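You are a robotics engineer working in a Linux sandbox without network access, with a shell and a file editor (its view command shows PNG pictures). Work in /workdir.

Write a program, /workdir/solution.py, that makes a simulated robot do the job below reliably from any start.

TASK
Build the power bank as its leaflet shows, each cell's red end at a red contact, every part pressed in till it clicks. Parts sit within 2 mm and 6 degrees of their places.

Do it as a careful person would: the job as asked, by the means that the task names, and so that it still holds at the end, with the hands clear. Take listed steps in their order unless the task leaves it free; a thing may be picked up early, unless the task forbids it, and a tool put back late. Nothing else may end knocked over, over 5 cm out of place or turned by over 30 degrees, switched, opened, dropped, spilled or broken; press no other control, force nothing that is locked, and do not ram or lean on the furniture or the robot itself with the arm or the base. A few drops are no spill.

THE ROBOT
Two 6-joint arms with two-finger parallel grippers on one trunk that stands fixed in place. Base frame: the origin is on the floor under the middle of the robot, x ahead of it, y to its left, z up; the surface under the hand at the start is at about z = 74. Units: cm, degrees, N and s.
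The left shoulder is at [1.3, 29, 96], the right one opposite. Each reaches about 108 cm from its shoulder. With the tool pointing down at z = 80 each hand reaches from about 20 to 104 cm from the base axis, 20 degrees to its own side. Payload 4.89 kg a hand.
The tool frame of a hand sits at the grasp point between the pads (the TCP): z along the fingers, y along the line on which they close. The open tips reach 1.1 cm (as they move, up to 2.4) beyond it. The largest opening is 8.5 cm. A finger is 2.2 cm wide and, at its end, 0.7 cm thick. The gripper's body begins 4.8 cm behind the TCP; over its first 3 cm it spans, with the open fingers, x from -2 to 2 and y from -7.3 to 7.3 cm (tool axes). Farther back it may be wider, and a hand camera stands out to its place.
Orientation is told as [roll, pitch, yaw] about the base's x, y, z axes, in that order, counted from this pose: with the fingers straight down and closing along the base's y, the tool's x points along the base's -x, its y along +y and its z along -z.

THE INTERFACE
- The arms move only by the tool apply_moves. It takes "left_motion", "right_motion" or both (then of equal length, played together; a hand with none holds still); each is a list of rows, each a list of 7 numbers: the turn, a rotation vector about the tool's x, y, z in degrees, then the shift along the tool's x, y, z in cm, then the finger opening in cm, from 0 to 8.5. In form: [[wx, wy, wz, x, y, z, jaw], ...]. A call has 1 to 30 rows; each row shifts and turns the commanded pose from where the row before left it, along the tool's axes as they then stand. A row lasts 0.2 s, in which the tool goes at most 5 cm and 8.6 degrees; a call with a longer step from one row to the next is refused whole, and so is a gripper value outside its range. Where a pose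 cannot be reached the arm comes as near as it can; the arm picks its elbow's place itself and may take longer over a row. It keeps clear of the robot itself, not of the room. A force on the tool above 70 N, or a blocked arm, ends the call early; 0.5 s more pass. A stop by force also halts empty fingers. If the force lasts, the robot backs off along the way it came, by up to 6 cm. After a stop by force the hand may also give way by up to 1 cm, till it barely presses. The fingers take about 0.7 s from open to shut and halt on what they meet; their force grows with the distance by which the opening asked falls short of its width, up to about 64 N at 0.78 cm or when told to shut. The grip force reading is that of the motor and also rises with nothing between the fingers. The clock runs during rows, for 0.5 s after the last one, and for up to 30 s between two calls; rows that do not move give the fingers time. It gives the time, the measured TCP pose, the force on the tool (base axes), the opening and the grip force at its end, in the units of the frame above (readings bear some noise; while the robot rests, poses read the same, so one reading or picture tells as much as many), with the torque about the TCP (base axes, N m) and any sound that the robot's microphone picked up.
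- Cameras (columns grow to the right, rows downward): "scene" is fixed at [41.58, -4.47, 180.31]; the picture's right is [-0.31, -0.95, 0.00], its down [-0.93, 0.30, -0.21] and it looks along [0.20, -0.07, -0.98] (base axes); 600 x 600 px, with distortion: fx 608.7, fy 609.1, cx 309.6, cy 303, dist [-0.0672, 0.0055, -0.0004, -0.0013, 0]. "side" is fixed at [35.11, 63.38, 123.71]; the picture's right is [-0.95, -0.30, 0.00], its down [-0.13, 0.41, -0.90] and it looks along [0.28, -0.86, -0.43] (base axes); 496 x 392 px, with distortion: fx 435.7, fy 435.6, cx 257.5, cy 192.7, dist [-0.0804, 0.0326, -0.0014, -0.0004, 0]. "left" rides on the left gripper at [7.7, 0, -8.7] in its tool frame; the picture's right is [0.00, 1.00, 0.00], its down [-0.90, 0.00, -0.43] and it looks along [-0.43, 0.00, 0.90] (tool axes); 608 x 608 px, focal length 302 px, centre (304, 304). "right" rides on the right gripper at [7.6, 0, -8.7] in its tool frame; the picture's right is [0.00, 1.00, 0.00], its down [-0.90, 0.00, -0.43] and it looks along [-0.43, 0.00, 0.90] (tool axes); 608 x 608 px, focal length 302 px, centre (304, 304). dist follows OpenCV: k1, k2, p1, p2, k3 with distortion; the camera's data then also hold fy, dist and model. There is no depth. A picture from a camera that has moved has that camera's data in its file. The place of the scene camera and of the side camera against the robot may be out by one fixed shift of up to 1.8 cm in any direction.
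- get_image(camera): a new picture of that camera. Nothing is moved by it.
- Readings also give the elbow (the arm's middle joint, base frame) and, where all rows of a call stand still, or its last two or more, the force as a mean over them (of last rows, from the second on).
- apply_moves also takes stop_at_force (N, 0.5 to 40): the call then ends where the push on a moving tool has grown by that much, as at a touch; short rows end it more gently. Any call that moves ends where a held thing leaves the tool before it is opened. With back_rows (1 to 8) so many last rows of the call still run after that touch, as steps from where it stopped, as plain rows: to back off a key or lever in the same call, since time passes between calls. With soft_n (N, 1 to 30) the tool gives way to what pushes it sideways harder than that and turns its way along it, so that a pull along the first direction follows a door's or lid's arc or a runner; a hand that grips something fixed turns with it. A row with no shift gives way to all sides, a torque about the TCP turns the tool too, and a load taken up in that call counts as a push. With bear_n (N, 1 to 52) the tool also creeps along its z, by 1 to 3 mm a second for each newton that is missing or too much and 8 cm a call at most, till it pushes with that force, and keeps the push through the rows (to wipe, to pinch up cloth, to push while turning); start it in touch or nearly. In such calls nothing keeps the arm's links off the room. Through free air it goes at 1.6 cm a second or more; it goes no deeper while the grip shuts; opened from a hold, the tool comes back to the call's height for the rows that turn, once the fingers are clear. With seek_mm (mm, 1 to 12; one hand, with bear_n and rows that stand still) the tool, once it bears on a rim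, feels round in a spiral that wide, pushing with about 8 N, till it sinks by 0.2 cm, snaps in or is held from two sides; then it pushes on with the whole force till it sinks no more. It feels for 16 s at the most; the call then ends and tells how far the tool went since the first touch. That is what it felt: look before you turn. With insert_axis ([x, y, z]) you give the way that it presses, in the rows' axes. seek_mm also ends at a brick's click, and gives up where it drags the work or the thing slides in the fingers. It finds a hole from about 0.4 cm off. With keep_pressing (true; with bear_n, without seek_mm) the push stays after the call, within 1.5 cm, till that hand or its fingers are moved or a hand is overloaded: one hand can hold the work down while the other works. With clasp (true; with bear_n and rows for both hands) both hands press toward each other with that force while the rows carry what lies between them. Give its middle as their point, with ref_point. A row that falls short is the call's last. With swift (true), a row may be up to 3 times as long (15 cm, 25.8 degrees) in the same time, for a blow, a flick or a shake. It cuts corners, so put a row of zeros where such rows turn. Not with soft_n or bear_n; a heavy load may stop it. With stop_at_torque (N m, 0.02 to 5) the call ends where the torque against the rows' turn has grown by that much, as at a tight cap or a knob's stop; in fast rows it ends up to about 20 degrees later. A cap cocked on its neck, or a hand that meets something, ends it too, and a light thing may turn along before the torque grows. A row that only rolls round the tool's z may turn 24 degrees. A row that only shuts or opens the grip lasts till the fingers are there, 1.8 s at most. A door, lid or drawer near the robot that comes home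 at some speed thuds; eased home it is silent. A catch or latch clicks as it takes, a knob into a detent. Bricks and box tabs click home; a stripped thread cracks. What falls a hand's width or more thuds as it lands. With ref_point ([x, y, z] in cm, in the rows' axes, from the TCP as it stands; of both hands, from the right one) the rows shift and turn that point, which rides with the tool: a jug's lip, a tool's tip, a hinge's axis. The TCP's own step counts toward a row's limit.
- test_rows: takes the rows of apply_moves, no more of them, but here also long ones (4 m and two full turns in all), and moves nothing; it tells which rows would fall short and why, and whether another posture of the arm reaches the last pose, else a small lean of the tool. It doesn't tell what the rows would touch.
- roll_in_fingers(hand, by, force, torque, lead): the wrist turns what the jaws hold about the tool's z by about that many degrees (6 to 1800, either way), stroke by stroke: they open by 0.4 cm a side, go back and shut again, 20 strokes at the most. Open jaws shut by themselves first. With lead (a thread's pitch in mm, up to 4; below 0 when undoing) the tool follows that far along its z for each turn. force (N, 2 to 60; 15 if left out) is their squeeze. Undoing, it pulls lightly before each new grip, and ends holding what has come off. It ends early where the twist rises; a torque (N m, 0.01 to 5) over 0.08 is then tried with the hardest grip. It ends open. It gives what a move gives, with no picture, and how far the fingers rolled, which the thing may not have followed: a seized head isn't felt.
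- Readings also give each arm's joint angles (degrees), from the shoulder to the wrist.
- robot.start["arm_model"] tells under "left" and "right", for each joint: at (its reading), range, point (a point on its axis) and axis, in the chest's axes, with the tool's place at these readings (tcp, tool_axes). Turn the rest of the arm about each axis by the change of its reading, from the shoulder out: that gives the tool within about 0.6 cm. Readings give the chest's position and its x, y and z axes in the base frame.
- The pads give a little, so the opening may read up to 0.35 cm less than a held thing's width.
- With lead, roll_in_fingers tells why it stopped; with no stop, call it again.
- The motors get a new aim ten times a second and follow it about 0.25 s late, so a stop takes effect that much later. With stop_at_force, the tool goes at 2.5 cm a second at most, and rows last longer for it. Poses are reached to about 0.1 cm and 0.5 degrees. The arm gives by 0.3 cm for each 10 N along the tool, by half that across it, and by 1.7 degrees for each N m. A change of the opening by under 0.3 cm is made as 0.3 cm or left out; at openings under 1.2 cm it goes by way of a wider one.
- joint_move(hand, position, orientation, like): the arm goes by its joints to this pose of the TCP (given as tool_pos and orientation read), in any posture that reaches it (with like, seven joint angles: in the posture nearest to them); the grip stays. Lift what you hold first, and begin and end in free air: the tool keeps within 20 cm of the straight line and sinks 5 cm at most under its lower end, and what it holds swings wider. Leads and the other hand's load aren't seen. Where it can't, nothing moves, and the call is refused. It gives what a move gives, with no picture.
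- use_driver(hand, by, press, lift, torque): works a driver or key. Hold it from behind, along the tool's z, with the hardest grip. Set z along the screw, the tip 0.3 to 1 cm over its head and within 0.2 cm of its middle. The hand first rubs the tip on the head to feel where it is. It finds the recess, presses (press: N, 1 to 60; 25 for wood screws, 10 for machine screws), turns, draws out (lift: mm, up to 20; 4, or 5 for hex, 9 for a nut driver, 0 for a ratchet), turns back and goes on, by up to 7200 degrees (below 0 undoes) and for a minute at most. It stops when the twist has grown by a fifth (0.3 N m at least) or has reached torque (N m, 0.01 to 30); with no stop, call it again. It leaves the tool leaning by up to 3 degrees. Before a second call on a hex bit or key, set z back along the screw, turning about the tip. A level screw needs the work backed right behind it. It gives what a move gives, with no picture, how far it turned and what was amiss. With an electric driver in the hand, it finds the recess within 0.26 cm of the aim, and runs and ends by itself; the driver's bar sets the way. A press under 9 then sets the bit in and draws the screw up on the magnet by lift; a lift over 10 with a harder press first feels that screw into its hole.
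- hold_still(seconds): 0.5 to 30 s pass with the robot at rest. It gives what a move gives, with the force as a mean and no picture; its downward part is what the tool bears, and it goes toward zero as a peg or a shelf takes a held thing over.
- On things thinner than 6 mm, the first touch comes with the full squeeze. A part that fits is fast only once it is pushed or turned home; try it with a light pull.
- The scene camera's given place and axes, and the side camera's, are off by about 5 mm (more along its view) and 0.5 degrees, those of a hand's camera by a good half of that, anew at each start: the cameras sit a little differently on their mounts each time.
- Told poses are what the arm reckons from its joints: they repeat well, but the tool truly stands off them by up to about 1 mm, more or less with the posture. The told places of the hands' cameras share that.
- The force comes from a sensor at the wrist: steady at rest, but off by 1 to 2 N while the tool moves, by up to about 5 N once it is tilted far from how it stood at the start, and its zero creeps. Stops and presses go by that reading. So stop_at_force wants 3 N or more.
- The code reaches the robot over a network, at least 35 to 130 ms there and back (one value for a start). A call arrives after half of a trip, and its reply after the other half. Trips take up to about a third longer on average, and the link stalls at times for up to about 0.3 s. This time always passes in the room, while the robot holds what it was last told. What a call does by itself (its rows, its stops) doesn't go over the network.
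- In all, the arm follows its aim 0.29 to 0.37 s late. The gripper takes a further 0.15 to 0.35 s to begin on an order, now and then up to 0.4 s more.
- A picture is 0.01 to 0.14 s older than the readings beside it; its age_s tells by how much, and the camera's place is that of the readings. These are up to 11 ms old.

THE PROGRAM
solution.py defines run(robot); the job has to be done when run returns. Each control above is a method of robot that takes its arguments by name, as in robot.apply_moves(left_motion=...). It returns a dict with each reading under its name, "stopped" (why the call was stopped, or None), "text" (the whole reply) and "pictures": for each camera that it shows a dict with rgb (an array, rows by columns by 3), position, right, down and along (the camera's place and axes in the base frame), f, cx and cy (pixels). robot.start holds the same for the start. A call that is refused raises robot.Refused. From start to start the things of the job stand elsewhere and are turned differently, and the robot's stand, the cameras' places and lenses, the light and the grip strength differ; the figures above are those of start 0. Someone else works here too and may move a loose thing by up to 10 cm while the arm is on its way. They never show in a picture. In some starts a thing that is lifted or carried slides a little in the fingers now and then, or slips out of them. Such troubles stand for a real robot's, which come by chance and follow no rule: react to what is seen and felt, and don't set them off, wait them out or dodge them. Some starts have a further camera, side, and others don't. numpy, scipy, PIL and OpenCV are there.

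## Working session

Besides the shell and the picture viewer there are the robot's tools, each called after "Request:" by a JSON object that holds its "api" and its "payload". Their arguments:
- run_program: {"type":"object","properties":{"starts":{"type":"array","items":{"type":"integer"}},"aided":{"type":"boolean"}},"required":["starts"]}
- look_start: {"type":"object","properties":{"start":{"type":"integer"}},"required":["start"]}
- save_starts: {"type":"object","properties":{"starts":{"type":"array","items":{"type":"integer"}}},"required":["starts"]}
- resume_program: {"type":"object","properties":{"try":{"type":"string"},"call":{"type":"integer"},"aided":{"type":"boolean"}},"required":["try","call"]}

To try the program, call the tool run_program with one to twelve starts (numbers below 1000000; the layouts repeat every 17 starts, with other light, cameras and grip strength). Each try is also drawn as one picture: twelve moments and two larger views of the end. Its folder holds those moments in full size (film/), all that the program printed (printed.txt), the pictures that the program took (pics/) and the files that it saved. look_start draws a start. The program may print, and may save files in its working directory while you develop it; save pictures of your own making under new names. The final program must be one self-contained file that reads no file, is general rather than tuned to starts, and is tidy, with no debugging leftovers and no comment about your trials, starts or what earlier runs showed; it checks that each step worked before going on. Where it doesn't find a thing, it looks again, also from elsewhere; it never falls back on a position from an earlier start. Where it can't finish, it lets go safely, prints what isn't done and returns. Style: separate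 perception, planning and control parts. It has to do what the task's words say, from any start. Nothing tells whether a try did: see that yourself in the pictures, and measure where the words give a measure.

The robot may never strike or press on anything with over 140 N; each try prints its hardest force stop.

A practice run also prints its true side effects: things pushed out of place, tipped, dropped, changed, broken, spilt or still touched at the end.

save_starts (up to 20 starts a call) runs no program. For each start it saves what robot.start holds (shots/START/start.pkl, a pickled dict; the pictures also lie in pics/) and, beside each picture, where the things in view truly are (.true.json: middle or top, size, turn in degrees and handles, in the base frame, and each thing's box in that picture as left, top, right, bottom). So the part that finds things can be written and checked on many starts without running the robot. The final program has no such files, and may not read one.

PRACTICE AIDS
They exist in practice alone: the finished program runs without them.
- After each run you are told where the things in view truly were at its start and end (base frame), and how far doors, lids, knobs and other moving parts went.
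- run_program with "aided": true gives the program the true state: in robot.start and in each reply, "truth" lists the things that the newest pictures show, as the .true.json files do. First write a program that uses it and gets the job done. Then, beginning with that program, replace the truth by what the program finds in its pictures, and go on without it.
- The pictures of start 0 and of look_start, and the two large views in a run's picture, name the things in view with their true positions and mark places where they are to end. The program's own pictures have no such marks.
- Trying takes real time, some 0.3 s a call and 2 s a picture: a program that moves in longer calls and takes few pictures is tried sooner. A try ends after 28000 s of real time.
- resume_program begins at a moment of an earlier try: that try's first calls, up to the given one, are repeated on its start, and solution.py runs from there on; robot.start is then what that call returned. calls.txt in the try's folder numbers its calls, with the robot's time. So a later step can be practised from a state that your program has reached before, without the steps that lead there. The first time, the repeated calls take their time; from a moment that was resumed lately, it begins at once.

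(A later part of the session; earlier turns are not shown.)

View /workdir/tmp/a.png

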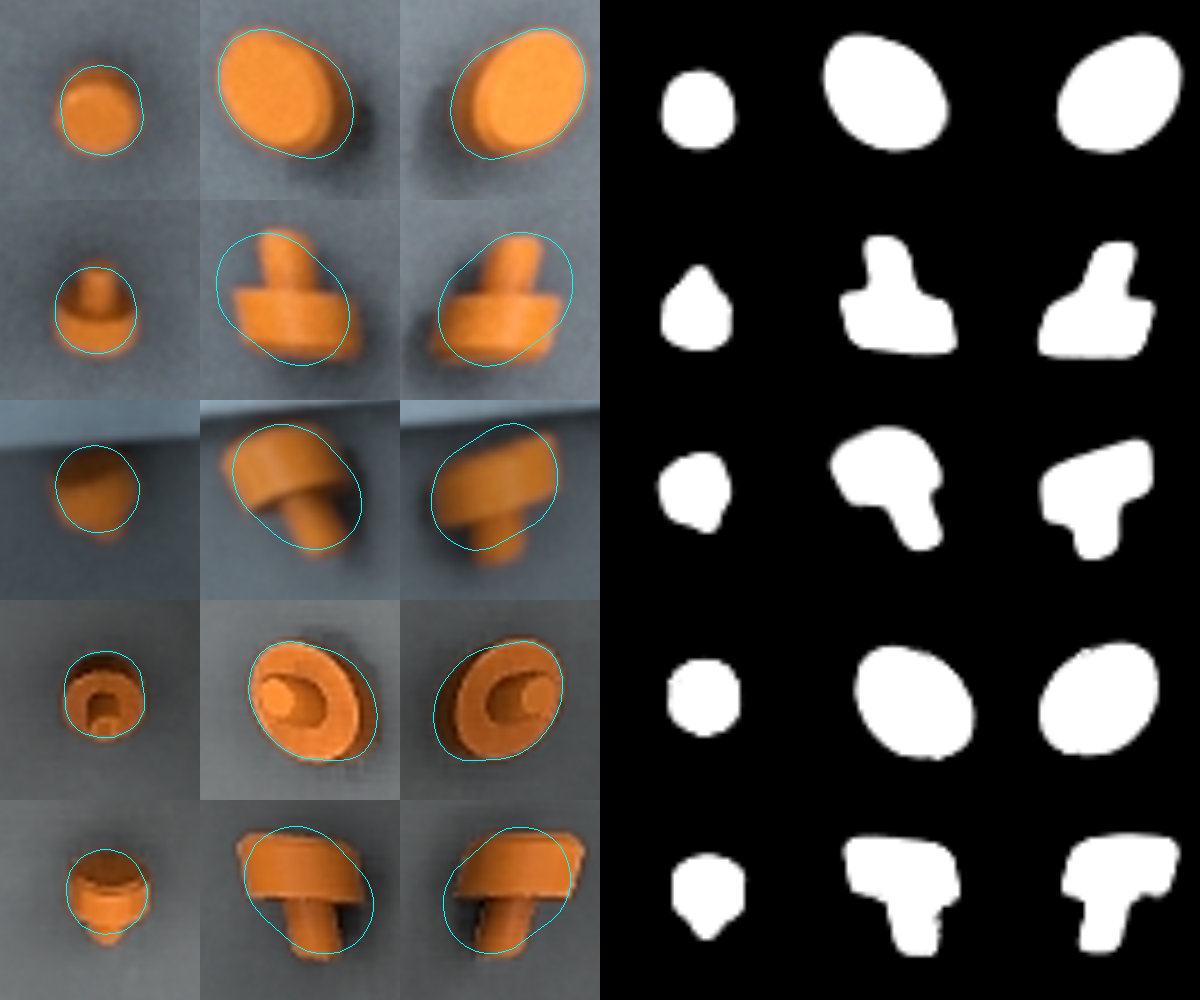

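```bash
cd /workdir && wc -l dev/*.py && cat dev/p1_model.py
```

```text
    51 dev/base.py
    81 dev/base2.py
    16 dev/e1.py
    24 dev/e2.py
    27 dev/e3.py
    35 dev/e4.py
    33 dev/e5.py
    19 dev/e6.py
    31 dev/e7.py
   115 dev/hook.py
     6 dev/i1.py
     9 dev/j1.py
   399 dev/p1_model.py
   531 dev/p2_perception.py
   432 dev/p3_planning.py
   689 dev/p4_control.py
    37 dev/x1.py
    32 dev/x2.py
    21 dev/x3.py
  2588 total
"""Builds the power bank in the order of its leaflet.

Model       the parts' shapes, colours and seats, and the shape of the hand
Perception  finds parts by their colours and measures them by their edges
Planning    chooses the building site, viewpoints, grasps and the arm
Control     moves the arms, sets and presses each part and checks it

Lengths are in cm, angles in degrees, forces in N. A pose is a 4x4 matrix. A part's
x axis points to the bank's port end and its z axis up. A hand's pose has its
origin at the TCP, z from the fingertips to the wrist, y along the line on which
the fingers close and x away from the camera.
"""
from collections import Counter
from dataclasses import dataclass, field, replace
from functools import lru_cache
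from itertools import product

import cv2
import numpy as np
from scipy.ndimage import map_coordinates, maximum_filter1d, minimum_filter1d
from scipy.spatial.transform import Rotation


# ======================================================================== Model

def frame(x=0.0, y=0.0, z=0.0, yaw=0.0, pitch=0.0, roll=0.0):
    pose = np.eye(4)
    pose[:3, :3] = Rotation.from_euler("xyz", [roll, pitch, yaw], degrees=True).as_matrix()
    pose[:3, 3] = x, y, z
    return pose


def twist(motion):
    """The pose of a shift followed by a rotation vector."""
    pose = np.eye(4)
    pose[:3, :3] = Rotation.from_rotvec(motion[3:6], degrees=True).as_matrix()
    pose[:3, 3] = motion[:3]
    return pose


def untwist(pose):
    return np.r_[pose[:3, 3], Rotation.from_matrix(pose[:3, :3]).as_rotvec(degrees=True)]


def inverse(pose):
    return np.linalg.inv(pose)


def carry(pose, points):
    return np.asarray(points, float) @ pose[:3, :3].T + pose[:3, 3]


def yaw_of(pose):
    return np.degrees(np.arctan2(pose[1, 0], pose[0, 0]))


def pitch_of(pose):
    return -np.degrees(np.arcsin(np.clip(pose[2, 0], -1, 1)))


def roll_of(pose):
    return np.degrees(np.arctan2(pose[2, 1], pose[2, 2]))


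def tilt_of(pose):
    return np.degrees(np.arccos(np.clip(pose[2, 2], -1, 1)))


def levelled(pose):
    return frame(*pose[:3, 3], yaw_of(pose))


def raised(pose, height):
    return frame(z=height) @ pose


def apart(a, b):
    """The horizontal distance between two poses."""
    return np.linalg.norm(a[:2, 3] - b[:2, 3])


def wrapped(angle):
    return (angle + 180) % 360 - 180


def lattice(xs, ys, zs):
    return np.stack(np.meshgrid(xs, ys, zs, indexing="ij"), -1).reshape(-1, 3).astype(float)


def oblong(x, y, half_x, half_y, z):
    return lattice((x - half_x, x + half_x), (y - half_y, y + half_y), z)


def rounded(half_x, half_y, radius, zs):
    """The corners of a box with round upright edges."""
    turn = np.radians(np.arange(0, 91, 22.5))
    arc = np.c_[half_x + radius * (np.cos(turn) - 1), half_y + radius * (np.sin(turn) - 1)]
    return np.array([[*(point * sign), z] for point in arc for sign in product((-1, 1), repeat=2)
                     for z in np.atleast_1d(zs)])


def ring(radius, heights):
    turn = np.radians(np.arange(0, 360, 11.25))
    return np.array([[radius * np.cos(a), radius * np.sin(a), z] for a in turn for z in heights])


def barrel(radius, ends):
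    return ring(radius, ends)[:, [2, 0, 1]]


def block(xs, ys, zs):
    """A box as its lowest and highest corner."""
    return np.sort(np.array([xs, ys, zs], float), axis=1).T


TABLE = 74.0

# Mixes of red, green and blue that are higher inside a patch than around it.
LIGHT, DARK = (1 / 3, 1 / 3, 1 / 3), (-1 / 3, -1 / 3, -1 / 3)
RED, GREEN, TEAL = (1, -1, 0), (-1, 1, 0), (-1, 0.5, 0.5)
YELLOW, ORANGE, NOT_TEAL = (0.5, 0.5, -1), (1, 0, -1), (1, -0.5, -0.5)


@dataclass(eq=False)
class Patch:
    """A convex body or mark whose outline can be seen; `along` keeps the edges of one axis only."""
    points: np.ndarray
    tint: tuple
    along: int = None
    weight: float = 1.0


@dataclass(eq=False)
class Skin:
    """Points on a part's surface, each with its colour and a normal as long as its share of the area."""
    points: np.ndarray
    normals: np.ndarray
    colours: np.ndarray

    def __add__(self, other):
        return Skin(*(np.concatenate(pair) for pair in zip(vars(self).values(), vars(other).values())))

    @property
    def core(self):
        """The middle of what has the main colour."""
        return np.average(self.points, 0, np.linalg.norm(self.normals, axis=1) * (self.colours == self.colours[0]))

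    @property
    def radius(self):
        return np.linalg.norm(self.points - self.core, axis=1).mean()

    def marked(self, colour, xs, ys, zs):
        low, high = block(xs, ys, zs)
        return replace(self, colours=np.where(np.all((low <= self.points) & (self.points <= high), 1), colour, self.colours))


def cuboid(colour, xs, ys, zs, pitch):
    box = block(xs, ys, zs)
    size = box[1] - box[0]
    ticks = [np.linspace(*ends, 2 * int(np.ceil(np.ptp(ends) / pitch)) + 1)[1::2] for ends in box.T]
    points, normals = [], []
    for axis, side in product(range(3), range(2)):
        face = lattice(*(box[side, k] if k == axis else ticks[k] for k in range(3)))
        points += [*face]
        normals += [np.eye(3)[axis] * (2 * side - 1) * size.prod() / size[axis] / len(face)] * len(face)
    return Skin(np.array(points), np.array(normals), np.full(len(points), colour))


def drum(colour, radius, ends, pitch, axes=(0, 1, 2)):
    """A cylinder along the last of the axes."""
    levels = np.linspace(*ends, 2 * int(np.ceil(np.ptp(ends) / pitch)) + 1)[1::2]
    wall = ring(radius, levels).reshape(32, -1, 3)[::2].reshape(-1, 3)
    lids = np.concatenate([ring(share * radius, ends).reshape(32, 2, 3)[::4].reshape(-1, 3) for share in (0.5, 0.87)])
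    normals = np.r_[wall * [1, 1, 0] * 2 * np.pi * np.ptp(ends) / len(wall),
                    np.sign(lids - np.mean(ends)) * [0, 0, 2 * np.pi * radius ** 2 / len(lids)]]
    order = np.argsort(axes)
    return Skin(np.r_[wall, lids][:, order], normals[:, order], np.full(len(normals), colour))


@dataclass(eq=False)
class Part:
    name: str
    half: tuple                 # half its length and width
    top: float                  # its highest level above its origin
    rests: tuple                # heights above the table at which its origin is looked for
    signature: list             # (colour, points that have it); the first point is the anchor
    patches: list
    walls: list = field(default_factory=list)       # boxes that hide its own marks
    skin: Skin = None           # for parts that can come to lie in any way; it begins with the main colour
    turns: tuple = (0,)         # yaws under which it is the same part
    tip_level: float = 0.3      # level of the fingertips on it in a grasp
    grip_shift: float = 0.0     # place of the fingers along it in a grasp
    squeeze: float = 0.35
    margin: float = 1.2         # how much wider than it the fingers open
    bottom: float = 0.0

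    @property
    def width(self):
        return 2 * self.half[1]

    @property
    def is_shell(self):
        return self.half[0] > 5

    @property
    def surface(self):
        return (self.skin or cuboid("any", *self.box().T, 0.4)).points

    def middle(self, pose):
        return carry(pose, self.box().mean(0))

    def box(self, grow=0.0):
        x, y = self.half[0] + grow, self.half[1] + grow
        return block((-x, x), (-y, y), (self.bottom - grow, self.top + grow))


BAY_Y, BAY_X = 1.11, (-5.76, 1.35)
CELL_SLANT = 5.8        # a cell that slants more than this has an end on a wall of its bay


def shell(name, floor, rim, tone, extra, **grasp):
    """A shell with four bays, their marks at the level `floor`, and its rim at the level `rim`."""
    plus, minus, dividers = (-3.32, 3.79), (-8.12, -1.015), ((-2.29, -2.03), (4.81, 5.01))
    patches = [Patch(lattice((9.11, 9.3), (-2, 2), rim), LIGHT, 1),
               Patch(lattice((-9.3, -9.11), (-2, 2), rim), LIGHT, 1),
               Patch(lattice((-8.8, -2.5), (-0.1, 0.1), rim), LIGHT, 0),
               Patch(lattice((-1.8, 4.6), (-0.1, 0.1), rim), LIGHT, 0)]
    patches += [Patch(lattice(xs, (-2, 2), rim + 0.29), LIGHT, 1) for xs in dividers]
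    walls = [block(xs, (-2.12, 2.12), (0, rim + 0.28)) for xs in dividers]
    walls += [block((-9.1, 4.8), (-0.1, 0.1), (0, rim - 0.01)), block((-9.3, 9.3), (-2.55, 2.55), (0, floor - 0.02))]
    for side in (-1, 1):
        y = side * BAY_Y
        patches += [Patch(lattice((-7.5, 4.7), (side * 2.12, side * 2.55), rim), LIGHT, 0),
                    Patch(lattice((6.2, 8.8), (side * 2.36, side * 2.55), rim), LIGHT, 0)]
        patches += [Patch(oblong(x, y, 0.115, 0.44, floor), DARK, weight=2) for x in minus]
        for x in plus:
            patches += [Patch(oblong(x, y, 0.115, 0.44, floor), RED, weight=2),
                        Patch(oblong(x, y, 0.44, 0.115, floor), RED, weight=2)]
        walls += [block((-9.3, 9.3), (side * 2.12, side * 2.55), (0, rim - 0.01)),
                  block((side * 9.11, side * 9.3), (-2.55, 2.55), (0, rim - 0.01))]
    floors = lattice((-6.5, -4.6, 0.5, 2.5), (-BAY_Y, BAY_Y), floor)
    signature = [("reddish", lattice(plus[1], (BAY_Y, -BAY_Y), floor)),
                 ("reddish", lattice(plus[0], (BAY_Y, -BAY_Y), floor)),
                 ("plain", floors), (tone, floors)]
    return Part(name, (9.3, 2.55), rim + 0.3, (0.0,), signature, patches + extra, walls, margin=1.8, **grasp)


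WHITE = shell("white bottom shell", 0.26, 1.2, "whitish", [], tip_level=0.45)

FUSE_X, FUSE_Y = 5.5, 0.9
GREY = shell("grey middle shell", 1.17, 2.08, "greyish",
             [Patch(oblong(FUSE_X, y, 0.075, 0.57, 1.94), DARK, weight=3) for y in (-FUSE_Y, FUSE_Y)], tip_level=0.9)

CELL = Part(
    "cell", (3.25, 0.92), 0.92, (0.92, 1.4),
    [("red", lattice((2.7, 2.45, 2.95), (0, -0.4, 0.4), 0.75)),
     ("green", lattice((-2.8, -1.6, -0.4, 0.8, 1.7), (-0.45, 0, 0.45), 0.75)),
     ("green", lattice((-2.8, -2.2), (-0.45, 0, 0.45), 0.75)),
     ("green", lattice((1.0, 1.7), (-0.45, 0, 0.45), 0.75))],
    [Patch(np.r_[barrel(0.91, (-3.15, 2.27)), barrel(0.84, [-3.22])], GREEN),
     Patch(np.r_[barrel(0.91, (2.27, 3.13)), barrel(0.84, [3.2])], RED)],
    [block((-3.1, 3.1), (-y, y), (-z, z)) for y, z in ((0.8, 0.4), (0.4, 0.8), (0.63, 0.63))],
    drum("green", 0.91, (-3.2, 2.27), 0.7, (1, 2, 0)) + drum("red", 0.91, (2.27, 3.2), 0.35, (1, 2, 0)),
    tip_level=-0.28, squeeze=0.4, margin=1.1, bottom=-0.92)

TORCH = Part(
    "torch module", (1.4, 1.1), 0.9, (1.3, 0.3),
    [("yellow", lattice(1.07, (0, -0.55, 0.55), 0.9)),
     ("light", lattice((-0.8, -0.4, 0.0), (-0.5, 0, 0.5), 0.9)),
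     ("not yellow", lattice((-0.8, -0.2, 2.0), (-0.5, 0.5), 0.9)),
     ("not green", lattice((-0.8, 0.5), (-0.5, 0.5), 0.9))],
    [Patch(lattice((-1.12, 0.32), (-0.82, 0.82), 0.9), LIGHT),
     Patch(lattice((0.75, 1.39), (-0.92, 0.92), 0.9), YELLOW)],
    skin=cuboid("black", (-1.4, 1.4), (-1.1, 1.1), (0, 0.9), 0.35).marked("white", (-1.12, 0.32), (-0.82, 0.82), (0.89, 1))
    .marked("yellow", (0.75, 1.39), (-0.92, 0.92), (0.89, 1)).marked("yellow", (1.39, 2), (-0.7, 0.7), (0.1, 0.8)),
    tip_level=0.45)

BOARD = Part(
    "control board", (1.35, 2.0), 1.1, (1.3, 0.3),
    [("green", np.r_[lattice(-1.05, (0, -1.6, -0.8), 0.78), lattice((-0.3, 0.5), (-1.6, 0.35), 0.78)]),
     ("not green", lattice((-0.35, 0.35), (-0.85, -0.35), 0.78)),
     ("not green", np.r_[lattice((-2.0, 2.0), (-1, 1), 0.78), lattice(0, (-2.6, 2.6), 0.78)]),
     ("dark", lattice((-0.35, 0.35), (-0.85, -0.35), 0.78)),
     ("yellowish", lattice(1.09, (-1.0, -0.6, -0.2), 0.78))],
    [Patch(rounded(1.35, 2.0, 0.1, (0.65, 0.78)), GREEN),
     Patch(lattice((-0.75, 0.75), (-1.2, 0.0), 0.78), RED),
     Patch(lattice((0.98, 1.2), (-1.32, 0.1), 0.78), ORANGE)],
    skin=(cuboid("green", (-1.35, 1.35), (-2, 2), (0.65, 0.78), 0.35).marked("dark", (-0.75, 0.75), (-1.2, 0), (0.77, 1))
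          .marked("yellowish", (0.98, 1.3), (-1.32, 0.1), (0.77, 1)).marked("any", (-0.8, 1.3), (0.5, 1.9), (0.77, 1))
          .marked("any", (-1.3, -0.6), (-1.9, 1.9), (0, 0.66)).marked("not green", (0.1, 1.3), (-1.7, -0.4), (0, 0.66))
          .marked("not green", (0.6, 1.3), (0.5, 1.4), (0, 0.66))
          + cuboid("any", (-1.3, 1.3), (-1.8, 1.8), (0, 0.65), 1.0)),
    tip_level=0.42)

FUSE = Part(
    "fuse", (0.2, 0.55), 1.6, (0.6,),
    [("red", lattice(0, (0, -0.3, 0.3), (1.4, 1.55))),
     ("not red", np.r_[lattice((-0.95, 0.95), (-0.4, 0.4), 1.3), lattice(0, (-1.2, 1.2), 1.3)]),
     ("not green", ring(1.5, [1.3])[::4])],
    [Patch(lattice((-0.2, 0.2), (-0.55, 0.55), (0.8, 1.6)), RED)],
    skin=(cuboid("red", (-0.2, 0.2), (-0.55, 0.55), (0.8, 1.6), 0.16)
          + cuboid("metal", (-0.03, 0.03), (-0.53, 0.53), (0, 0.8), 0.2).marked("any", (-1, 1), (-0.2, 0.2), (0, 1))),
    turns=(0, 180), tip_level=1.22, grip_shift=0.65, squeeze=1.1)

DISPLAY = Part(
    "display", (1.1, 0.9), 0.9, (1.3, 0.3),
    [("green", lattice(0.65, (-0.05, -0.3, 0.2), 0.9)),
     ("not green", np.r_[lattice((-0.5, 0.0, 1.3), (-0.4, 0.4), 0.9), lattice(0.65, (-1, 1), 0.9)]),
     ("not green", ring(1.7, [0.9])[::4]),
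     ("dim", lattice((-0.75, -0.35, 0.05), (-0.55, 0, 0.55), 0.9))],
    [Patch(lattice((-0.99, 0.99), (-0.79, 0.79), 0.9), DARK),
     Patch(lattice((0.47, 0.84), (-0.5, 0.4), 0.9), GREEN)],
    skin=cuboid("white", (-1.1, 1.1), (-0.9, 0.9), (0, 0.9), 0.28).marked("black", (-1, 1), (-0.8, 0.8), (0.89, 1))
    .marked("green", (0.47, 0.84), (-0.5, 0.4), (0.89, 1)),
    tip_level=0.5)

PORT_X, WINDOW_Y, BUTTON_Y = 7.52, -0.6, 1.5
COVER = Part(
    "top cover", (9.3, 2.55), 1.3, (0.0,),
    [("teal", np.r_[lattice(-8.4, (0, -1.8, 1.8), 1.3), lattice((-4, 0, 5.3), (-1.9, 1.9), 1.3)]),
     ("teal", lattice((6.6, 8.5), 1.9, 1.3)),
     ("not teal", lattice((7.0, 8.0), (-1.1, -0.1), 1.3)),
     ("not teal", np.r_[lattice(-10.5, (-1, 1), 1.3), lattice((-7, 7), (-3.8, 3.8), 0.6)])],
    [Patch(rounded(9.29, 2.54, 0.6, 1.28), TEAL),
     Patch(oblong(PORT_X, WINDOW_Y, 1.36, 1.16, 1.3), NOT_TEAL, weight=2),
     Patch(oblong(PORT_X, BUTTON_Y, 0.275, 0.275, 1.3), NOT_TEAL, weight=2)],
    tip_level=0.4, margin=1.8)

PANE = Part(
    "window pane", (1.35, 1.15), 0.3, (1.3, 0.3),
    [("smoked", lattice((0, -0.95, 0.95), (0, -0.75, 0.75), 0.3)),
     ("pale", np.r_[lattice((-2.4, 2.4), (-0.8, 0.8), 0.3), lattice((-1, 1), (-2.2, 2.2), 0.3)])],
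    [Patch(lattice((-1.35, 1.35), (-1.15, 1.15), 0.3), DARK)],
    skin=cuboid("shaded", (-1.35, 1.35), (-1.15, 1.15), (0, 0.3), 0.3), turns=(0, 180), tip_level=-0.06)

BUTTON = Part(
    "power button", (0.6, 0.6), 1.2, (0.0, 0.5),
    [("orange", lattice((0, -0.25, 0.25), (0, -0.25, 0.25), 1.1)),
     ("not orange", ring(1.3, [0.9])[::4])],
    [Patch(np.r_[ring(0.59, (0.55, 1.1)), ring(0.52, [1.2])], ORANGE)],
    skin=drum("orange", 0.6, (0.55, 1.2), 0.17) + drum("orange", 0.26, (0, 0.55), 0.17),
    turns=tuple(range(0, 360, 30)), tip_level=0.75)


@dataclass(eq=False)
class Step:
    part: Part
    seat: np.ndarray            # the part's pose in the frame of the bottom shell
    release: float              # how far above its seat the fingers let go of it
    face: float                 # level of the face that is pressed, above its origin
    spots: tuple = (0.0,)       # places along it where it is pressed, in turn
    force: float = 45           # how hard it is pressed at first


def cell_steps(level):
    return [Step(CELL, frame(x, y, level), 1.1, 0.92, force=22) for x in BAY_X[::-1] for y in (-BAY_Y, BAY_Y)]


LEAFLET = [*cell_steps(1.18),
           Step(TORCH, frame(7.31, 0, 0.29), 0.2, 0.9),
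           Step(GREY, frame(z=1.2), 0.3, 2.08, (1.0, 3.2, -5.5, 0.0)),
           *cell_steps(3.28),
           Step(BOARD, frame(PORT_X, 0, 2.37), 0.55, 0.78),
           Step(FUSE, frame(FUSE_X, -FUSE_Y, 2.42), 0.0, 1.6, (0.65,)),
           Step(FUSE, frame(FUSE_X, FUSE_Y, 2.42), 0.0, 1.6, (0.65,)),
           Step(DISPLAY, frame(PORT_X, WINDOW_Y, 3.15), 0.15, 0.9),
           Step(COVER, frame(z=3.28), 0.35, 1.3, (0.0, 4.5, -6.0, 2.0)),
           Step(PANE, frame(PORT_X, WINDOW_Y, 4.28), 0.44, 0.3),
           Step(BUTTON, frame(PORT_X, BUTTON_Y, 4.03), 0.25, 1.2)]


def filled(host, places):
    """A shell as it looks with cells at these places."""
    if not len(places):
        return host
    caps, wraps = (np.concatenate([points + place for place in places]) for _, points in CELL.signature[:2])
    marks = np.concatenate([points for _, points in host.signature[:2]])
    bare = [mark for mark in marks if np.abs(places[:, :2] + [2.4, 0] - mark[:2]).sum(1).min() > 0.5]
    signature = [("red", caps), ("green", wraps)] + ([("reddish", np.array(bare))] if bare else [])
    patches = [replace(patch, points=patch.points + place, weight=0.3) for place in places for patch in CELL.patches]
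    walls = [wall + place for place in places for wall in CELL.walls]
    return replace(host, signature=signature, patches=host.patches + patches, walls=host.walls + walls,
                   top=places[0, 2] + CELL.top)


def fingertip(opening):
    """How far the fingertips reach beyond the TCP."""
    return float(np.interp(opening, [0, 2, 3.5, 5, 6.8, 8.5], [2.33, 2.35, 2.26, 2.05, 1.63, 1.02]))


def hand_blocks(opening):
    """Boxes around the fingers, their links and the gripper's body, in the hand's frame."""
    gap, tip = opening / 2, -fingertip(opening) - 0.05
    blocks = [block((-2.3, 2.3), (-7.9, 7.9), (4.1, 9))]
    for side in (-1, 1):
        blocks += [block((-1.1, 1.1), (side * gap, side * (gap + 0.7)), (tip, 5)),
                   block((-1.4, 1.4), (side * (gap + 0.1), side * (gap + 1.5)), (tip + 1.6, 5)),
                   block((-1.9, 1.9), (side * (gap + 0.1), side * (gap + 4.9)), (tip + 3.7, 5))]
    return blocks
```

```bash
cd /workdir && sed -n 1,420p dev/p2_perception.py
```

```text
# =================================================================== Perception

class Eye:
    """What is known about one hand camera: the table's colour in it and the error of its mount."""

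    def __init__(self):
        self.white = None
        self.correction = np.eye(4)


def ramp(value, low, high):
    return np.clip((value - low) / (high - low), 0, 1)


class View:
    """One picture of a hand camera, with colours relative to the table's."""

    def __init__(self, picture, eye, hand, opening, table, load=()):
        self.eye, self.hand, self.load = eye, hand, load
        left, _, right = np.linalg.svd(np.array([picture[k] for k in ("right", "down", "along")], float).T)
        self.told = frame(*picture["position"])
        self.told[:3, :3] = left @ right
        self.distance = self.told[2, 3] - table
        self.focal, self.centre = picture["f"], np.array([picture["cx"], picture["cy"]]) - 0.5
        self.rgb = picture["rgb"].astype(np.float32) + 8
        if eye.white is None:
            eye.white = np.median(self.rgb[:len(self.rgb) // 2].reshape(-1, 3), axis=0)
        self.image = self.rgb / eye.white
        self.hand_solids = [(hand, box + [[-0.1], [0.1]]) for box in hand_blocks(opening)]
        self.maps = {}

    @property
    def camera(self):
        return self.told @ self.eye.correction

    def project(self, points, nudge=np.eye(4)):
        local = carry(inverse(self.camera @ nudge), points)
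        return self.focal * local[..., :2] / np.maximum(local[..., 2:], 0.1) + self.centre

    def cast(self, pixels, level):
        """Where the rays through these pixels meet a level plane."""
        camera = self.camera
        rays = np.c_[(pixels - self.centre) / self.focal, np.ones(len(pixels))] @ camera[:3, :3].T
        return camera[:3, 3] + rays * (level - camera[2, 3]) / np.minimum(rays[:, 2:], -0.05)

    def sees(self, points, solids=()):
        """Which points lie in the picture and behind neither the hand nor one of the solids."""
        pixels = self.project(points)
        seen = np.all((pixels > 3) & (pixels < np.array(self.image.shape[1::-1]) - 4), axis=-1)
        for pose, box in [*self.hand_solids, *solids]:
            back = inverse(pose)
            origin = carry(back, self.camera[:3, 3])
            ray = carry(back, points) - origin
            ray[np.abs(ray) < 1e-9] = 1e-9
            first, second = (box[0] - origin) / ray, (box[1] - origin) / ray
            enter, leave = np.minimum(first, second).max(-1), np.maximum(first, second).min(-1)
            seen &= ~((enter < leave) & (enter < 1) & (leave > 0))
        return seen

    def tinted(self, tint):
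        if tint not in self.maps:
            self.maps[tint] = cv2.GaussianBlur(self.image @ np.float32(tint), (0, 0), 0.6)
        return self.maps[tint]

    def colour(self, name):
        """How much each pixel has this colour, from 0 to 1."""
        if name.startswith("not "):
            return 1 - self.colour(name[4:])
        if name not in self.maps:
            smooth = cv2.GaussianBlur(self.image, (0, 0), 0.6)
            r, b = (np.log(smooth[..., k] / smooth[..., 1]) for k in (0, 2))
            shine = np.log(smooth.mean(-1))
            plain = ramp(np.maximum(abs(r), abs(b)), 0.3, 0.15)
            hollow, groove, ridge = (
                cv2.morphologyEx(shine, kind, np.ones((int(size * self.focal / self.distance) | 1,) * 2, np.uint8))
                for kind, size in ((cv2.MORPH_BLACKHAT, 4.5), (cv2.MORPH_BLACKHAT, 0.6), (cv2.MORPH_TOPHAT, 0.6)))
            self.maps.update(
                shine=shine, plain=plain, bare=plain * ramp(abs(shine + 0.12), 0.36, 0.28),
                floor=ramp(np.maximum(r, -b), 0.25, 0.15) * ramp(shine, -0.6, -0.4),
                paper=plain * ramp(shine, 0.15, 0.3) * ramp(r - b, 0.0, 0.05),
                whitish=0.7 + 0.3 * ramp(shine, 0.2, 0.5), greyish=1 - 0.3 * ramp(shine, 0.2, 0.5),
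                red=ramp(r, 0.4, 0.7) * ramp(b, -0.6, -0.4),
                reddish=ramp(r, 0.1, 0.3) * ramp(b, -0.6, -0.4),
                green=ramp(r, -0.15, -0.35) * ramp(b, -0.1, -0.25),
                teal=ramp(r, -0.25, -0.5) * ramp(b, -0.25, -0.12),
                orange=ramp(r, 0.25, 0.45) * ramp(b, -0.4, -0.6),
                yellow=ramp(b, -0.35, -0.65) * ramp(r, -0.15, 0.0) * ramp(r, 0.55, 0.4),
                yellowish=ramp(b, -0.2, -0.4) * ramp(r, -0.45, -0.2),
                light=ramp(shine, 0.0, 0.3), dark=ramp(shine, -0.1, -0.4), dim=ramp(shine, 0.3, 0.0),
                pale=plain * ramp(shine, 0.0, 0.25), black=ramp(hollow, 0.25, 0.5) * ramp(shine, 0.0, -0.3),
                white=plain * ramp(shine, -0.15, 0.1) * ramp(r - b, 0.03, 0.08), shaded=ramp(hollow, 0.1, 0.35),
                metal=0.35 + 0.65 * plain * ramp(np.maximum(ridge, groove), 0.06, 0.2), any=np.full_like(shine, 0.5),
                smoked=ramp(hollow, 0.25, 0.45) * ramp(abs(r - 0.12), 0.45, 0.3) * ramp(b, -0.3, -0.15))
        return self.maps[name]

    def read(self, layer, points):
        """The values of a picture-sized layer at points of the room; a half outside the picture."""
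        pixels = np.rint(self.project(points)).astype(int)
        inside = np.clip(pixels, 0, np.array(layer.shape[::-1]) - 1)
        return np.where((inside == pixels).all(-1), layer[inside[..., 1], inside[..., 0]], 0.5)


def spot(view, part, lies, allowed):
    """Rough poses of a part in one view, judged by its colours, as (score, pose), best first.

    `lies` are poses that give the heights and tilts to be tried.
    `allowed` tells for points of the room whether the part may be seen there.
    """
    colour, points = part.signature[0]
    anchor = points[0]
    rows, columns = np.nonzero(view.colour(colour) > 0.5)
    yaws = np.arange(0, 360 / len(part.turns), min(15, 25 // part.half[0]))
    pitch = np.clip(part.half[1] / 5, 0.15, 0.2 if anchor[1] else 0.5)
    found = []
    for index, lie in enumerate(lies):
        spins = np.array([(frame(yaw=yaw) @ lie)[:3, :3] for yaw in yaws])
        places = view.cast(np.c_[columns, rows].astype(float), carry(lie, anchor)[2])
        places = places[np.unique(np.rint(places[:, :2] / pitch), axis=0, return_index=True)[1]]
        places = places[allowed(places)]
        pairs = np.indices((len(places), len(yaws))).reshape(2, -1).T
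        score = np.ones(len(pairs))
        for colour, points in part.signature:
            offsets = np.einsum("kij,nj->kni", spins, points - anchor)
            score *= view.read(view.colour(colour), places[pairs[:, 0], None] + offsets[pairs[:, 1]]).mean(-1)
            pairs, score = pairs[score > 0.3], score[score > 0.3]
        origins = places[pairs[:, 0]] - (spins @ anchor)[pairs[:, 1]]
        found.append(np.c_[score, origins[:, :2], np.full(len(score), index), yaws[pairs[:, 1]]])
    found, results = np.concatenate(found), []
    while len(found):
        best = found[np.argmax(found[:, 0])]
        turn = wrapped((found[:, 4] - best[4]) * len(part.turns)) / len(part.turns)
        near = np.linalg.norm(found[:, 1:3] - best[1:3], axis=1) < max(1.0, part.half[1])
        near &= (abs(turn) < 40) & (found[:, 3] == best[3])
        crest = near & (found[:, 0] > 0.9 * best[0])
        results.append((best[0], frame(*found[crest, 1:3].mean(0), 0, best[4] + turn[crest].mean()) @ lies[int(best[3])]))
        found = found[~near]
    return results


class Outline:
    """Points on the edges of a part that one view should show, with the picture's contrast across them."""
    SPACING, STEP = 3.0, 0.5

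    def __init__(self, view, part, pose, solids, reach):
        self.view, self.reach = view, reach
        pieces = [self.trace(pose, patch, index) for index, patch in enumerate(part.patches)]
        points, normals, patches = (np.concatenate(column) for column in zip(*pieces))
        seen = view.sees(carry(pose, points), [*solids, *((pose, wall) for wall in part.walls)])
        self.points, self.normals, self.patch = points[seen], normals[seen], patches[seen]
        self.pixels = view.project(carry(pose, self.points))
        self.weight = np.array([patch.weight for patch in part.patches])[self.patch]
        self.offsets = np.arange(-reach, reach + 0.01, self.STEP)
        self.drop = np.zeros((len(self.points), len(self.offsets)))
        for tint in {patch.tint for patch in part.patches}:
            own = np.array([patch.tint == tint for patch in part.patches])[self.patch]
            self.drop[own] = self.profile(view.tinted(tint), own)
        self.contrast = np.maximum(self.drop, 0) / (np.abs(self.drop) + 0.06)

    def trace(self, pose, patch, index):
        pixels = self.view.project(carry(pose, patch.points))
        hull = cv2.convexHull(np.float32(pixels), returnPoints=False)[:, 0]
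        start, span = patch.points[hull], patch.points[np.roll(hull, -1)] - patch.points[hull]
        run = pixels[np.roll(hull, -1)] - pixels[hull]
        length = np.maximum(np.linalg.norm(run, axis=1), 1e-6)
        normal = np.c_[run[:, 1], -run[:, 0]] / length[:, None]
        if patch.along is not None:
            length = length * (np.abs(span).argmax(1) == patch.along)
        ends = np.cumsum(np.minimum(length, 600))
        stations = np.arange(self.SPACING / 2, ends[-1], self.SPACING)
        edge = np.searchsorted(ends, stations)
        share = 1 - (ends[edge] - stations) / np.minimum(length[edge], 600)
        return start[edge] + span[edge] * share[:, None], normal[edge], np.full(len(edge), index)

    def profile(self, layer, own):
        """How much the layer falls outward, at each offset from the points."""
        pixels, normals = self.pixels[own, None, None], self.normals[own, None, None]
        across = np.arange(-self.reach - 1, self.reach + 1.01, self.STEP)[:, None, None]
        spots = pixels + normals * across + normals[..., ::-1] * [-1, 1] * np.array([[-1], [0], [1]])
        values = map_coordinates(layer, [spots[..., 1], spots[..., 0]], order=1, mode="nearest").mean(-1)
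        return values[:, :-4] - values[:, 4:]

    def outward(self, pose, nudge=np.eye(4)):
        """How far the points lie outward of where they were traced, with the part at this pose."""
        return np.sum((self.view.project(carry(pose, self.points), nudge) - self.pixels) * self.normals, axis=1)

    def edges(self):
        """For each point the offset of the nearest clear edge and how far it can be trusted."""
        index = np.argmax(self.drop * np.exp(-(self.offsets / self.reach) ** 2), axis=1)
        index = np.clip(index, 1, len(self.offsets) - 2)
        rows = np.arange(len(index))
        for _ in range(2):
            before, here, after = (self.drop[rows, index + k] for k in (-1, 0, 1))
            index = np.clip(index + (after > here) - ((before > here) & (after <= here)), 1, len(self.offsets) - 2)
        before, here, after = (self.drop[rows, index + k] for k in (-1, 0, 1))
        peak = (here >= before) & (here >= after)
        fine = 0.5 * (after - before) / np.maximum(2 * here - before - after, 1e-9) * peak
        return self.offsets[index] + fine * self.STEP, peak * self.contrast[rows, index] ** 2 * self.weight

    def support(self):
        """The share of the outline that the picture bears out."""
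        if len(self.points) < 8:
            return 0.0
        offset, trust = self.edges()
        return float(np.sum(np.sqrt(trust * self.weight) * ramp(abs(offset), 2.0, 1.0)) / self.weight.sum())


def lock_on(view, part, pose, solids, shift, turn):
    """The pose within `shift` and `turn` of the given one whose outline meets the most edges."""
    scale = view.focal / np.linalg.norm(view.camera[:3, 3] - pose[:3, 3])
    radius = np.hypot(*part.half)
    grain = max(1.0, shift * scale / 12)
    reach = np.ceil(1.3 * scale * (shift + radius * np.radians(turn)) + 2)
    outline = Outline(view, part, pose, solids, reach)
    if len(outline.points) < 8:
        return pose
    keep = slice(None, None, len(outline.points) // 400 + 1)
    slopes = np.array([outline.outward(pose @ frame(*step)) / 0.01
                       for step in ((0.01, 0, 0, 0), (0, 0.01, 0, 0), (0, 0, 0, 0.01))])[:, keep]
    shifts = np.linspace(-shift, shift, 2 * int(np.ceil(shift * scale / grain)) + 1)
    turns = np.linspace(-turn, turn, 2 * int(np.ceil(np.radians(turn) * radius * scale / grain / 1.5)) + 1)
    strength = np.maximum(outline.drop, 0) / (np.abs(outline.drop) + 0.2) * outline.weight[:, None]
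    strength = maximum_filter1d(strength[keep], 2 * int(grain) + 1, axis=1)
    trials = lattice(shifts, shifts, turns)
    index = np.clip(np.rint((trials @ slopes + reach) / Outline.STEP).astype(int), 0, strength.shape[1] - 1)
    votes = strength[np.arange(len(strength)), index].sum(1)
    x, y, yaw = trials[np.argmax(votes * (1 - 0.03 * np.sum((trials / [shift, shift, turn + 1e-6]) ** 2, axis=1)))]
    return pose @ frame(x, y, 0, yaw)


def adjust(outlines, pose, prior, spread, mount_spread=None):
    """The pose that lays the outlines on their edges, given a prior with this spread along its six axes.

    With `mount_spread` the camera's mount is corrected too. Each patch may be a little larger or smaller.
    """
    spread = np.r_[spread, mount_spread if mount_spread is not None else []]
    offset, trust = (np.concatenate(column) for column in zip(*(outline.edges() for outline in outlines)))
    patch = np.concatenate([outline.patch for outline in outlines])
    growth = np.eye(patch.max() + 1)[patch]

    def outward(motion):
        nudge = twist(motion[6:]) if len(motion) > 6 else np.eye(4)
        return np.concatenate([outline.outward(pose @ twist(motion), nudge) for outline in outlines])

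    count = len(spread)
    start = outward(np.zeros(count))
    slopes = np.c_[np.array([(outward(0.01 * axis) - start) / 0.01 for axis in np.eye(count)]).T, growth]
    stiffness = 1 / np.r_[spread, np.full(growth.shape[1], 0.5)] ** 2
    strain = np.zeros(len(stiffness))
    strain[:6] = untwist(inverse(prior) @ pose)
    if count > 6:
        strain[6:12] = untwist(outlines[0].view.eye.correction)
    step = np.zeros(len(stiffness))
    for tolerance in (50, 4, 2, 1, 0.7, 0.5, 0.5):
        weight = 0.5 * trust / (1 + ((offset - start - slopes @ step) / tolerance) ** 2)
        normal = slopes.T @ (slopes * weight[:, None]) + np.diag(stiffness)
        step = np.linalg.solve(normal, slopes.T @ (weight * (offset - start)) - stiffness * strain)
    if count > 6:
        outlines[0].view.eye.correction = outlines[0].view.eye.correction @ twist(step[6:12])
    return pose @ twist(step)


def measure(part, sightings, prior, spread, mount_spread=None):
    """Fits one pose to several (view, rough pose, solids); returns it and the support in each view."""
    pose, poses = sightings[0][1], [rough for _, rough, _ in sightings]
    for reach in (3.5, 3.0, 2.5, 2.5):
        outlines = [Outline(view, part, at, solids, reach) for (view, _, solids), at in zip(sightings, poses)]
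        if sum(len(outline.points) for outline in outlines) < 8:
            return pose, [0.0] * len(sightings)
        pose = adjust(outlines, pose, prior, spread, mount_spread)
        poses = [pose] * len(sightings)
    return pose, [Outline(view, part, pose, solids, 2.5).support() for view, _, solids in sightings]


# How far a part may be from where it is expected, along and about its own axes.
FLAT = np.array([1, 1, 0.02, 0.05, 0.05, 10])       # level at a known height
STANDING = np.array([1, 1, 0.1, 0.2, 0.1, 10])      # level at about a known height
LYING = np.array([1, 1, 0.3, 3, 6, 10])             # as it happens to lie
FALLEN = np.array([1, 1, 1, 10, 10, 10])            # on top of other things
HANDED = np.array([0.3, 0.3, 0.3, 1, 1, 1])         # in the other hand
HELD = np.array([0.5, 0.1, 0.08, 0.5, 1.5, 1])      # between the fingers


def follow(part, pose, views, spread, solids=lambda view: (), shift=0.9, turn=4):
    """Measures a part that is near this pose in all the views; returns its pose and the support in each."""
    turn = turn if len(part.turns) <= 2 else 0
    sightings = [(view, lock_on(view, part, pose, solids(view), shift, turn), solids(view)) for view in views]
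    return measure(part, sightings, pose, spread)


def at_rest(part, pose, table):
    """A measured pose without the errors that the part's roundness and its way of lying rule out."""
    height = pose[2, 3] - table
    if part is CELL:
        pose = frame(*pose[:3, 3], yaw_of(pose), pitch_of(pose))
    if part is PANE and tilt_of(pose) > 90:
        pose = pose @ frame(z=PANE.top, roll=180)
    if tilt_of(pose) > 4:
        heading = np.degrees(np.arctan2(pose[1, 2], pose[0, 2]))
        return frame(*pose[:3, 3], heading, tilt_of(pose)) if part is BUTTON else pose
    rest = min(part.rests, key=lambda rest: abs(rest - height))
    near = -0.1 < height - rest < 0.3 if part is CELL else abs(height - rest) < 0.2 + 0.04 * part.half[0]
    return raised(levelled(pose), 0.5 * (rest - height) * near)


def fit_alone(view, part, rough, spread):
    """Measures a spotted part in the one view; returns its pose and the support."""
    pose = lock_on(view, part, rough, (), 0.7, min(30, 30 / part.half[0]) if len(part.turns) <= 2 else 0)
    pose, (support,) = measure(part, [(view, pose, ())], pose, spread)
    return pose, support


def sight(view, part, room, solids=(), tries=8):
    """The parts of one kind that a view shows lying level, as (quality, pose), best first."""
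    results, lies = [], [frame(z=room.table + rest) for rest in part.rests]
    for score, rough in spot(view, part, lies, lambda at: room.holds(at) & view.sees(at, solids))[:tries]:
        pose, support = fit_alone(view, part, rough, FLAT)
        results.append((score * support, pose))
    return distinct(results, np.add(part.half, 0.7))


def distinct(results, cluster):
    """The best of each cluster of sightings."""
    kept = []
    for quality, pose in sorted(results, key=lambda result: -result[0]):
        if all(np.any(np.abs(carry(inverse(other), pose[:3, 3])[:2]) > cluster) for _, other in kept):
            kept.append((quality, pose))
    return kept


class Evidence:
    """What one view says for and against a part's colours, apart from where those are known to be anyway."""

    def __init__(self, view, part, known=(), solids=()):
        self.view, self.skin, self.solids = view, part.skin, solids
        names, self.index = np.unique(part.skin.colours, return_inverse=True)
        self.layers = np.array([2 * view.colour(name) - 1 for name in names], np.float32)
        hidden = [(None, carry(pose, lattice(*box.T))) for pose, box in view.hand_solids]
        for colour, points in [*known, *hidden]:
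            hull = cv2.convexHull(np.rint(np.clip(view.project(points), -2000, 2000)).astype(np.int32))
            for name, layer in zip(names, self.layers):
                if colour in (None, name):
                    mask = cv2.dilate(cv2.fillConvexPoly(np.zeros(layer.shape, np.uint8), hull, 1), None) > 0
                    layer[mask] = 0 if colour is None else np.minimum(layer[mask], 0)
        self.layers[:, [0, -1]] = self.layers[:, :, [0, -1]] = 0
        self.blurred = self.layers

    def smooth(self, layer, size):
        return cv2.GaussianBlur(layer, (0, 0), size * self.view.focal / self.view.distance)

    def blur(self, size):
        self.blurred = np.array([self.smooth(layer, size) for layer in self.layers])

    def presence(self, places):
        """How much the picture around these places looks like the part."""
        layer = np.maximum(self.layers[self.index[0]], 0.8 * self.layers.max(0) - 0.2)
        seen = self.view.sees(places, self.solids)
        return np.where(seen, self.view.read(self.smooth(layer, 0.5 * self.skin.radius), places), -0.4)

    def judge(self, poses):
        """For each of these poses the area of the part that the picture bears out, and the area that it would show."""
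        local = np.float32(inverse(self.view.camera) @ poses)
        spins, places = local[:, :3, :3].transpose(0, 2, 1), local[:, None, :3, 3]
        points = np.float32(self.skin.points) @ spins + places
        facing = -np.float32(self.skin.normals) @ (spins @ places.transpose(0, 2, 1)) / np.linalg.norm(places, axis=-1)[..., None]
        shown = np.maximum(facing[..., 0], 0) * (self.skin.colours != "any")
        pixels = self.view.focal * points[..., :2] / points[..., 2:] + np.float32(self.view.centre + 0.5)
        pixels = np.clip(pixels, 0, np.float32(self.layers.shape[:0:-1]) - 1).astype(int)
        return np.sum(shown * self.blurred[self.index, pixels[..., 1], pixels[..., 0]], 1), shown.sum(1)


def unlike(poses, core, count):
    """Of poses in their order of merit the first ones that differ in place or attitude."""
    middles, spins, kept = poses[:, :3, :3] @ core + poses[:, :3, 3], poses[:, :3, :3].reshape(-1, 9), []
    free = np.ones(len(poses), bool)
    while free.any() and len(kept) < count:
        kept.append(np.argmax(free))
        free &= (spins @ spins[kept[-1]] < 2.7) | (np.linalg.norm(middles - middles[kept[-1]], axis=1) > 1.2)
    return kept


def find_any_way(part, clues, middles, floor):
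    """The pose of a part that lies in any way with its middle near one of these places, as (quality, pose).

    Many attitudes are tried, and ever fewer of them improved by chance steps that get ever smaller.
    """
    chance, skin = np.random.default_rng(0), part.skin
    poses = np.tile(np.eye(4), (1500, len(middles), 1, 1))
    poses[..., :3, :3] = Rotation.random(len(poses), random_state=0).as_matrix()[:, None]
    poses[..., :3, 3] = middles - poses[..., :3, :3] @ skin.core
    poses = poses.reshape(-1, 4, 4)
    for step, count in zip(np.geomspace(0.2 * skin.radius + 0.1, 0.012, 18), np.geomspace(150, 1, 18)):
        for clue in clues:
            clue.blur(max(0.5 * step, 0.04))
        moves = np.tile(np.eye(4), (max(1, 2000 // len(poses)), 1, 1, 1)).repeat(len(poses), 1)
        moves = moves.reshape(-1, 4, 4)
        turns = Rotation.from_rotvec(chance.normal(0, 0.6 * step / skin.radius, (len(moves), 3))).as_matrix()
        moves[:, :3, :3] = turns
        moves[:, :3, 3] = skin.core - turns @ skin.core + chance.normal(0, 0.5 * step, (len(moves), 3))
        moves[:len(poses)] = np.eye(4)
        poses = (poses @ moves.reshape(-1, len(poses), 4, 4)).reshape(-1, 4, 4)
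        lowest = np.min(poses[:, 2, :3] @ skin.points.T, 1) + poses[:, 2, 3]
        poses[:, 2, 3] += np.maximum(floor - lowest, 0)
        proof, area = np.sum([clue.judge(poses) for clue in clues], 0)
        order = np.argsort(-proof)
        kept = order[unlike(poses[order], skin.core, count)]
        poses = poses[kept]
    return proof[kept[0]] / area[kept[0]], poses[0]


def likely_places(part, clues, near, radius, room, count=4):
    """The places around a point at which all the views look most like the part."""
    ticks = np.arange(-radius, radius, 0.3)
    places = lattice(ticks + near[0], ticks + near[1], room.table + np.arange(0.3, 6.5, 0.4))
    places = places[room.holds(places)]
    score = np.mean([clue.presence(places) for clue in clues], 0) - np.linalg.norm((places - near)[:, :2], axis=1) / 50
    found = []
    while len(found) < count and score.max() > -0.7:
        found.append(places[np.argmax(score)])
```

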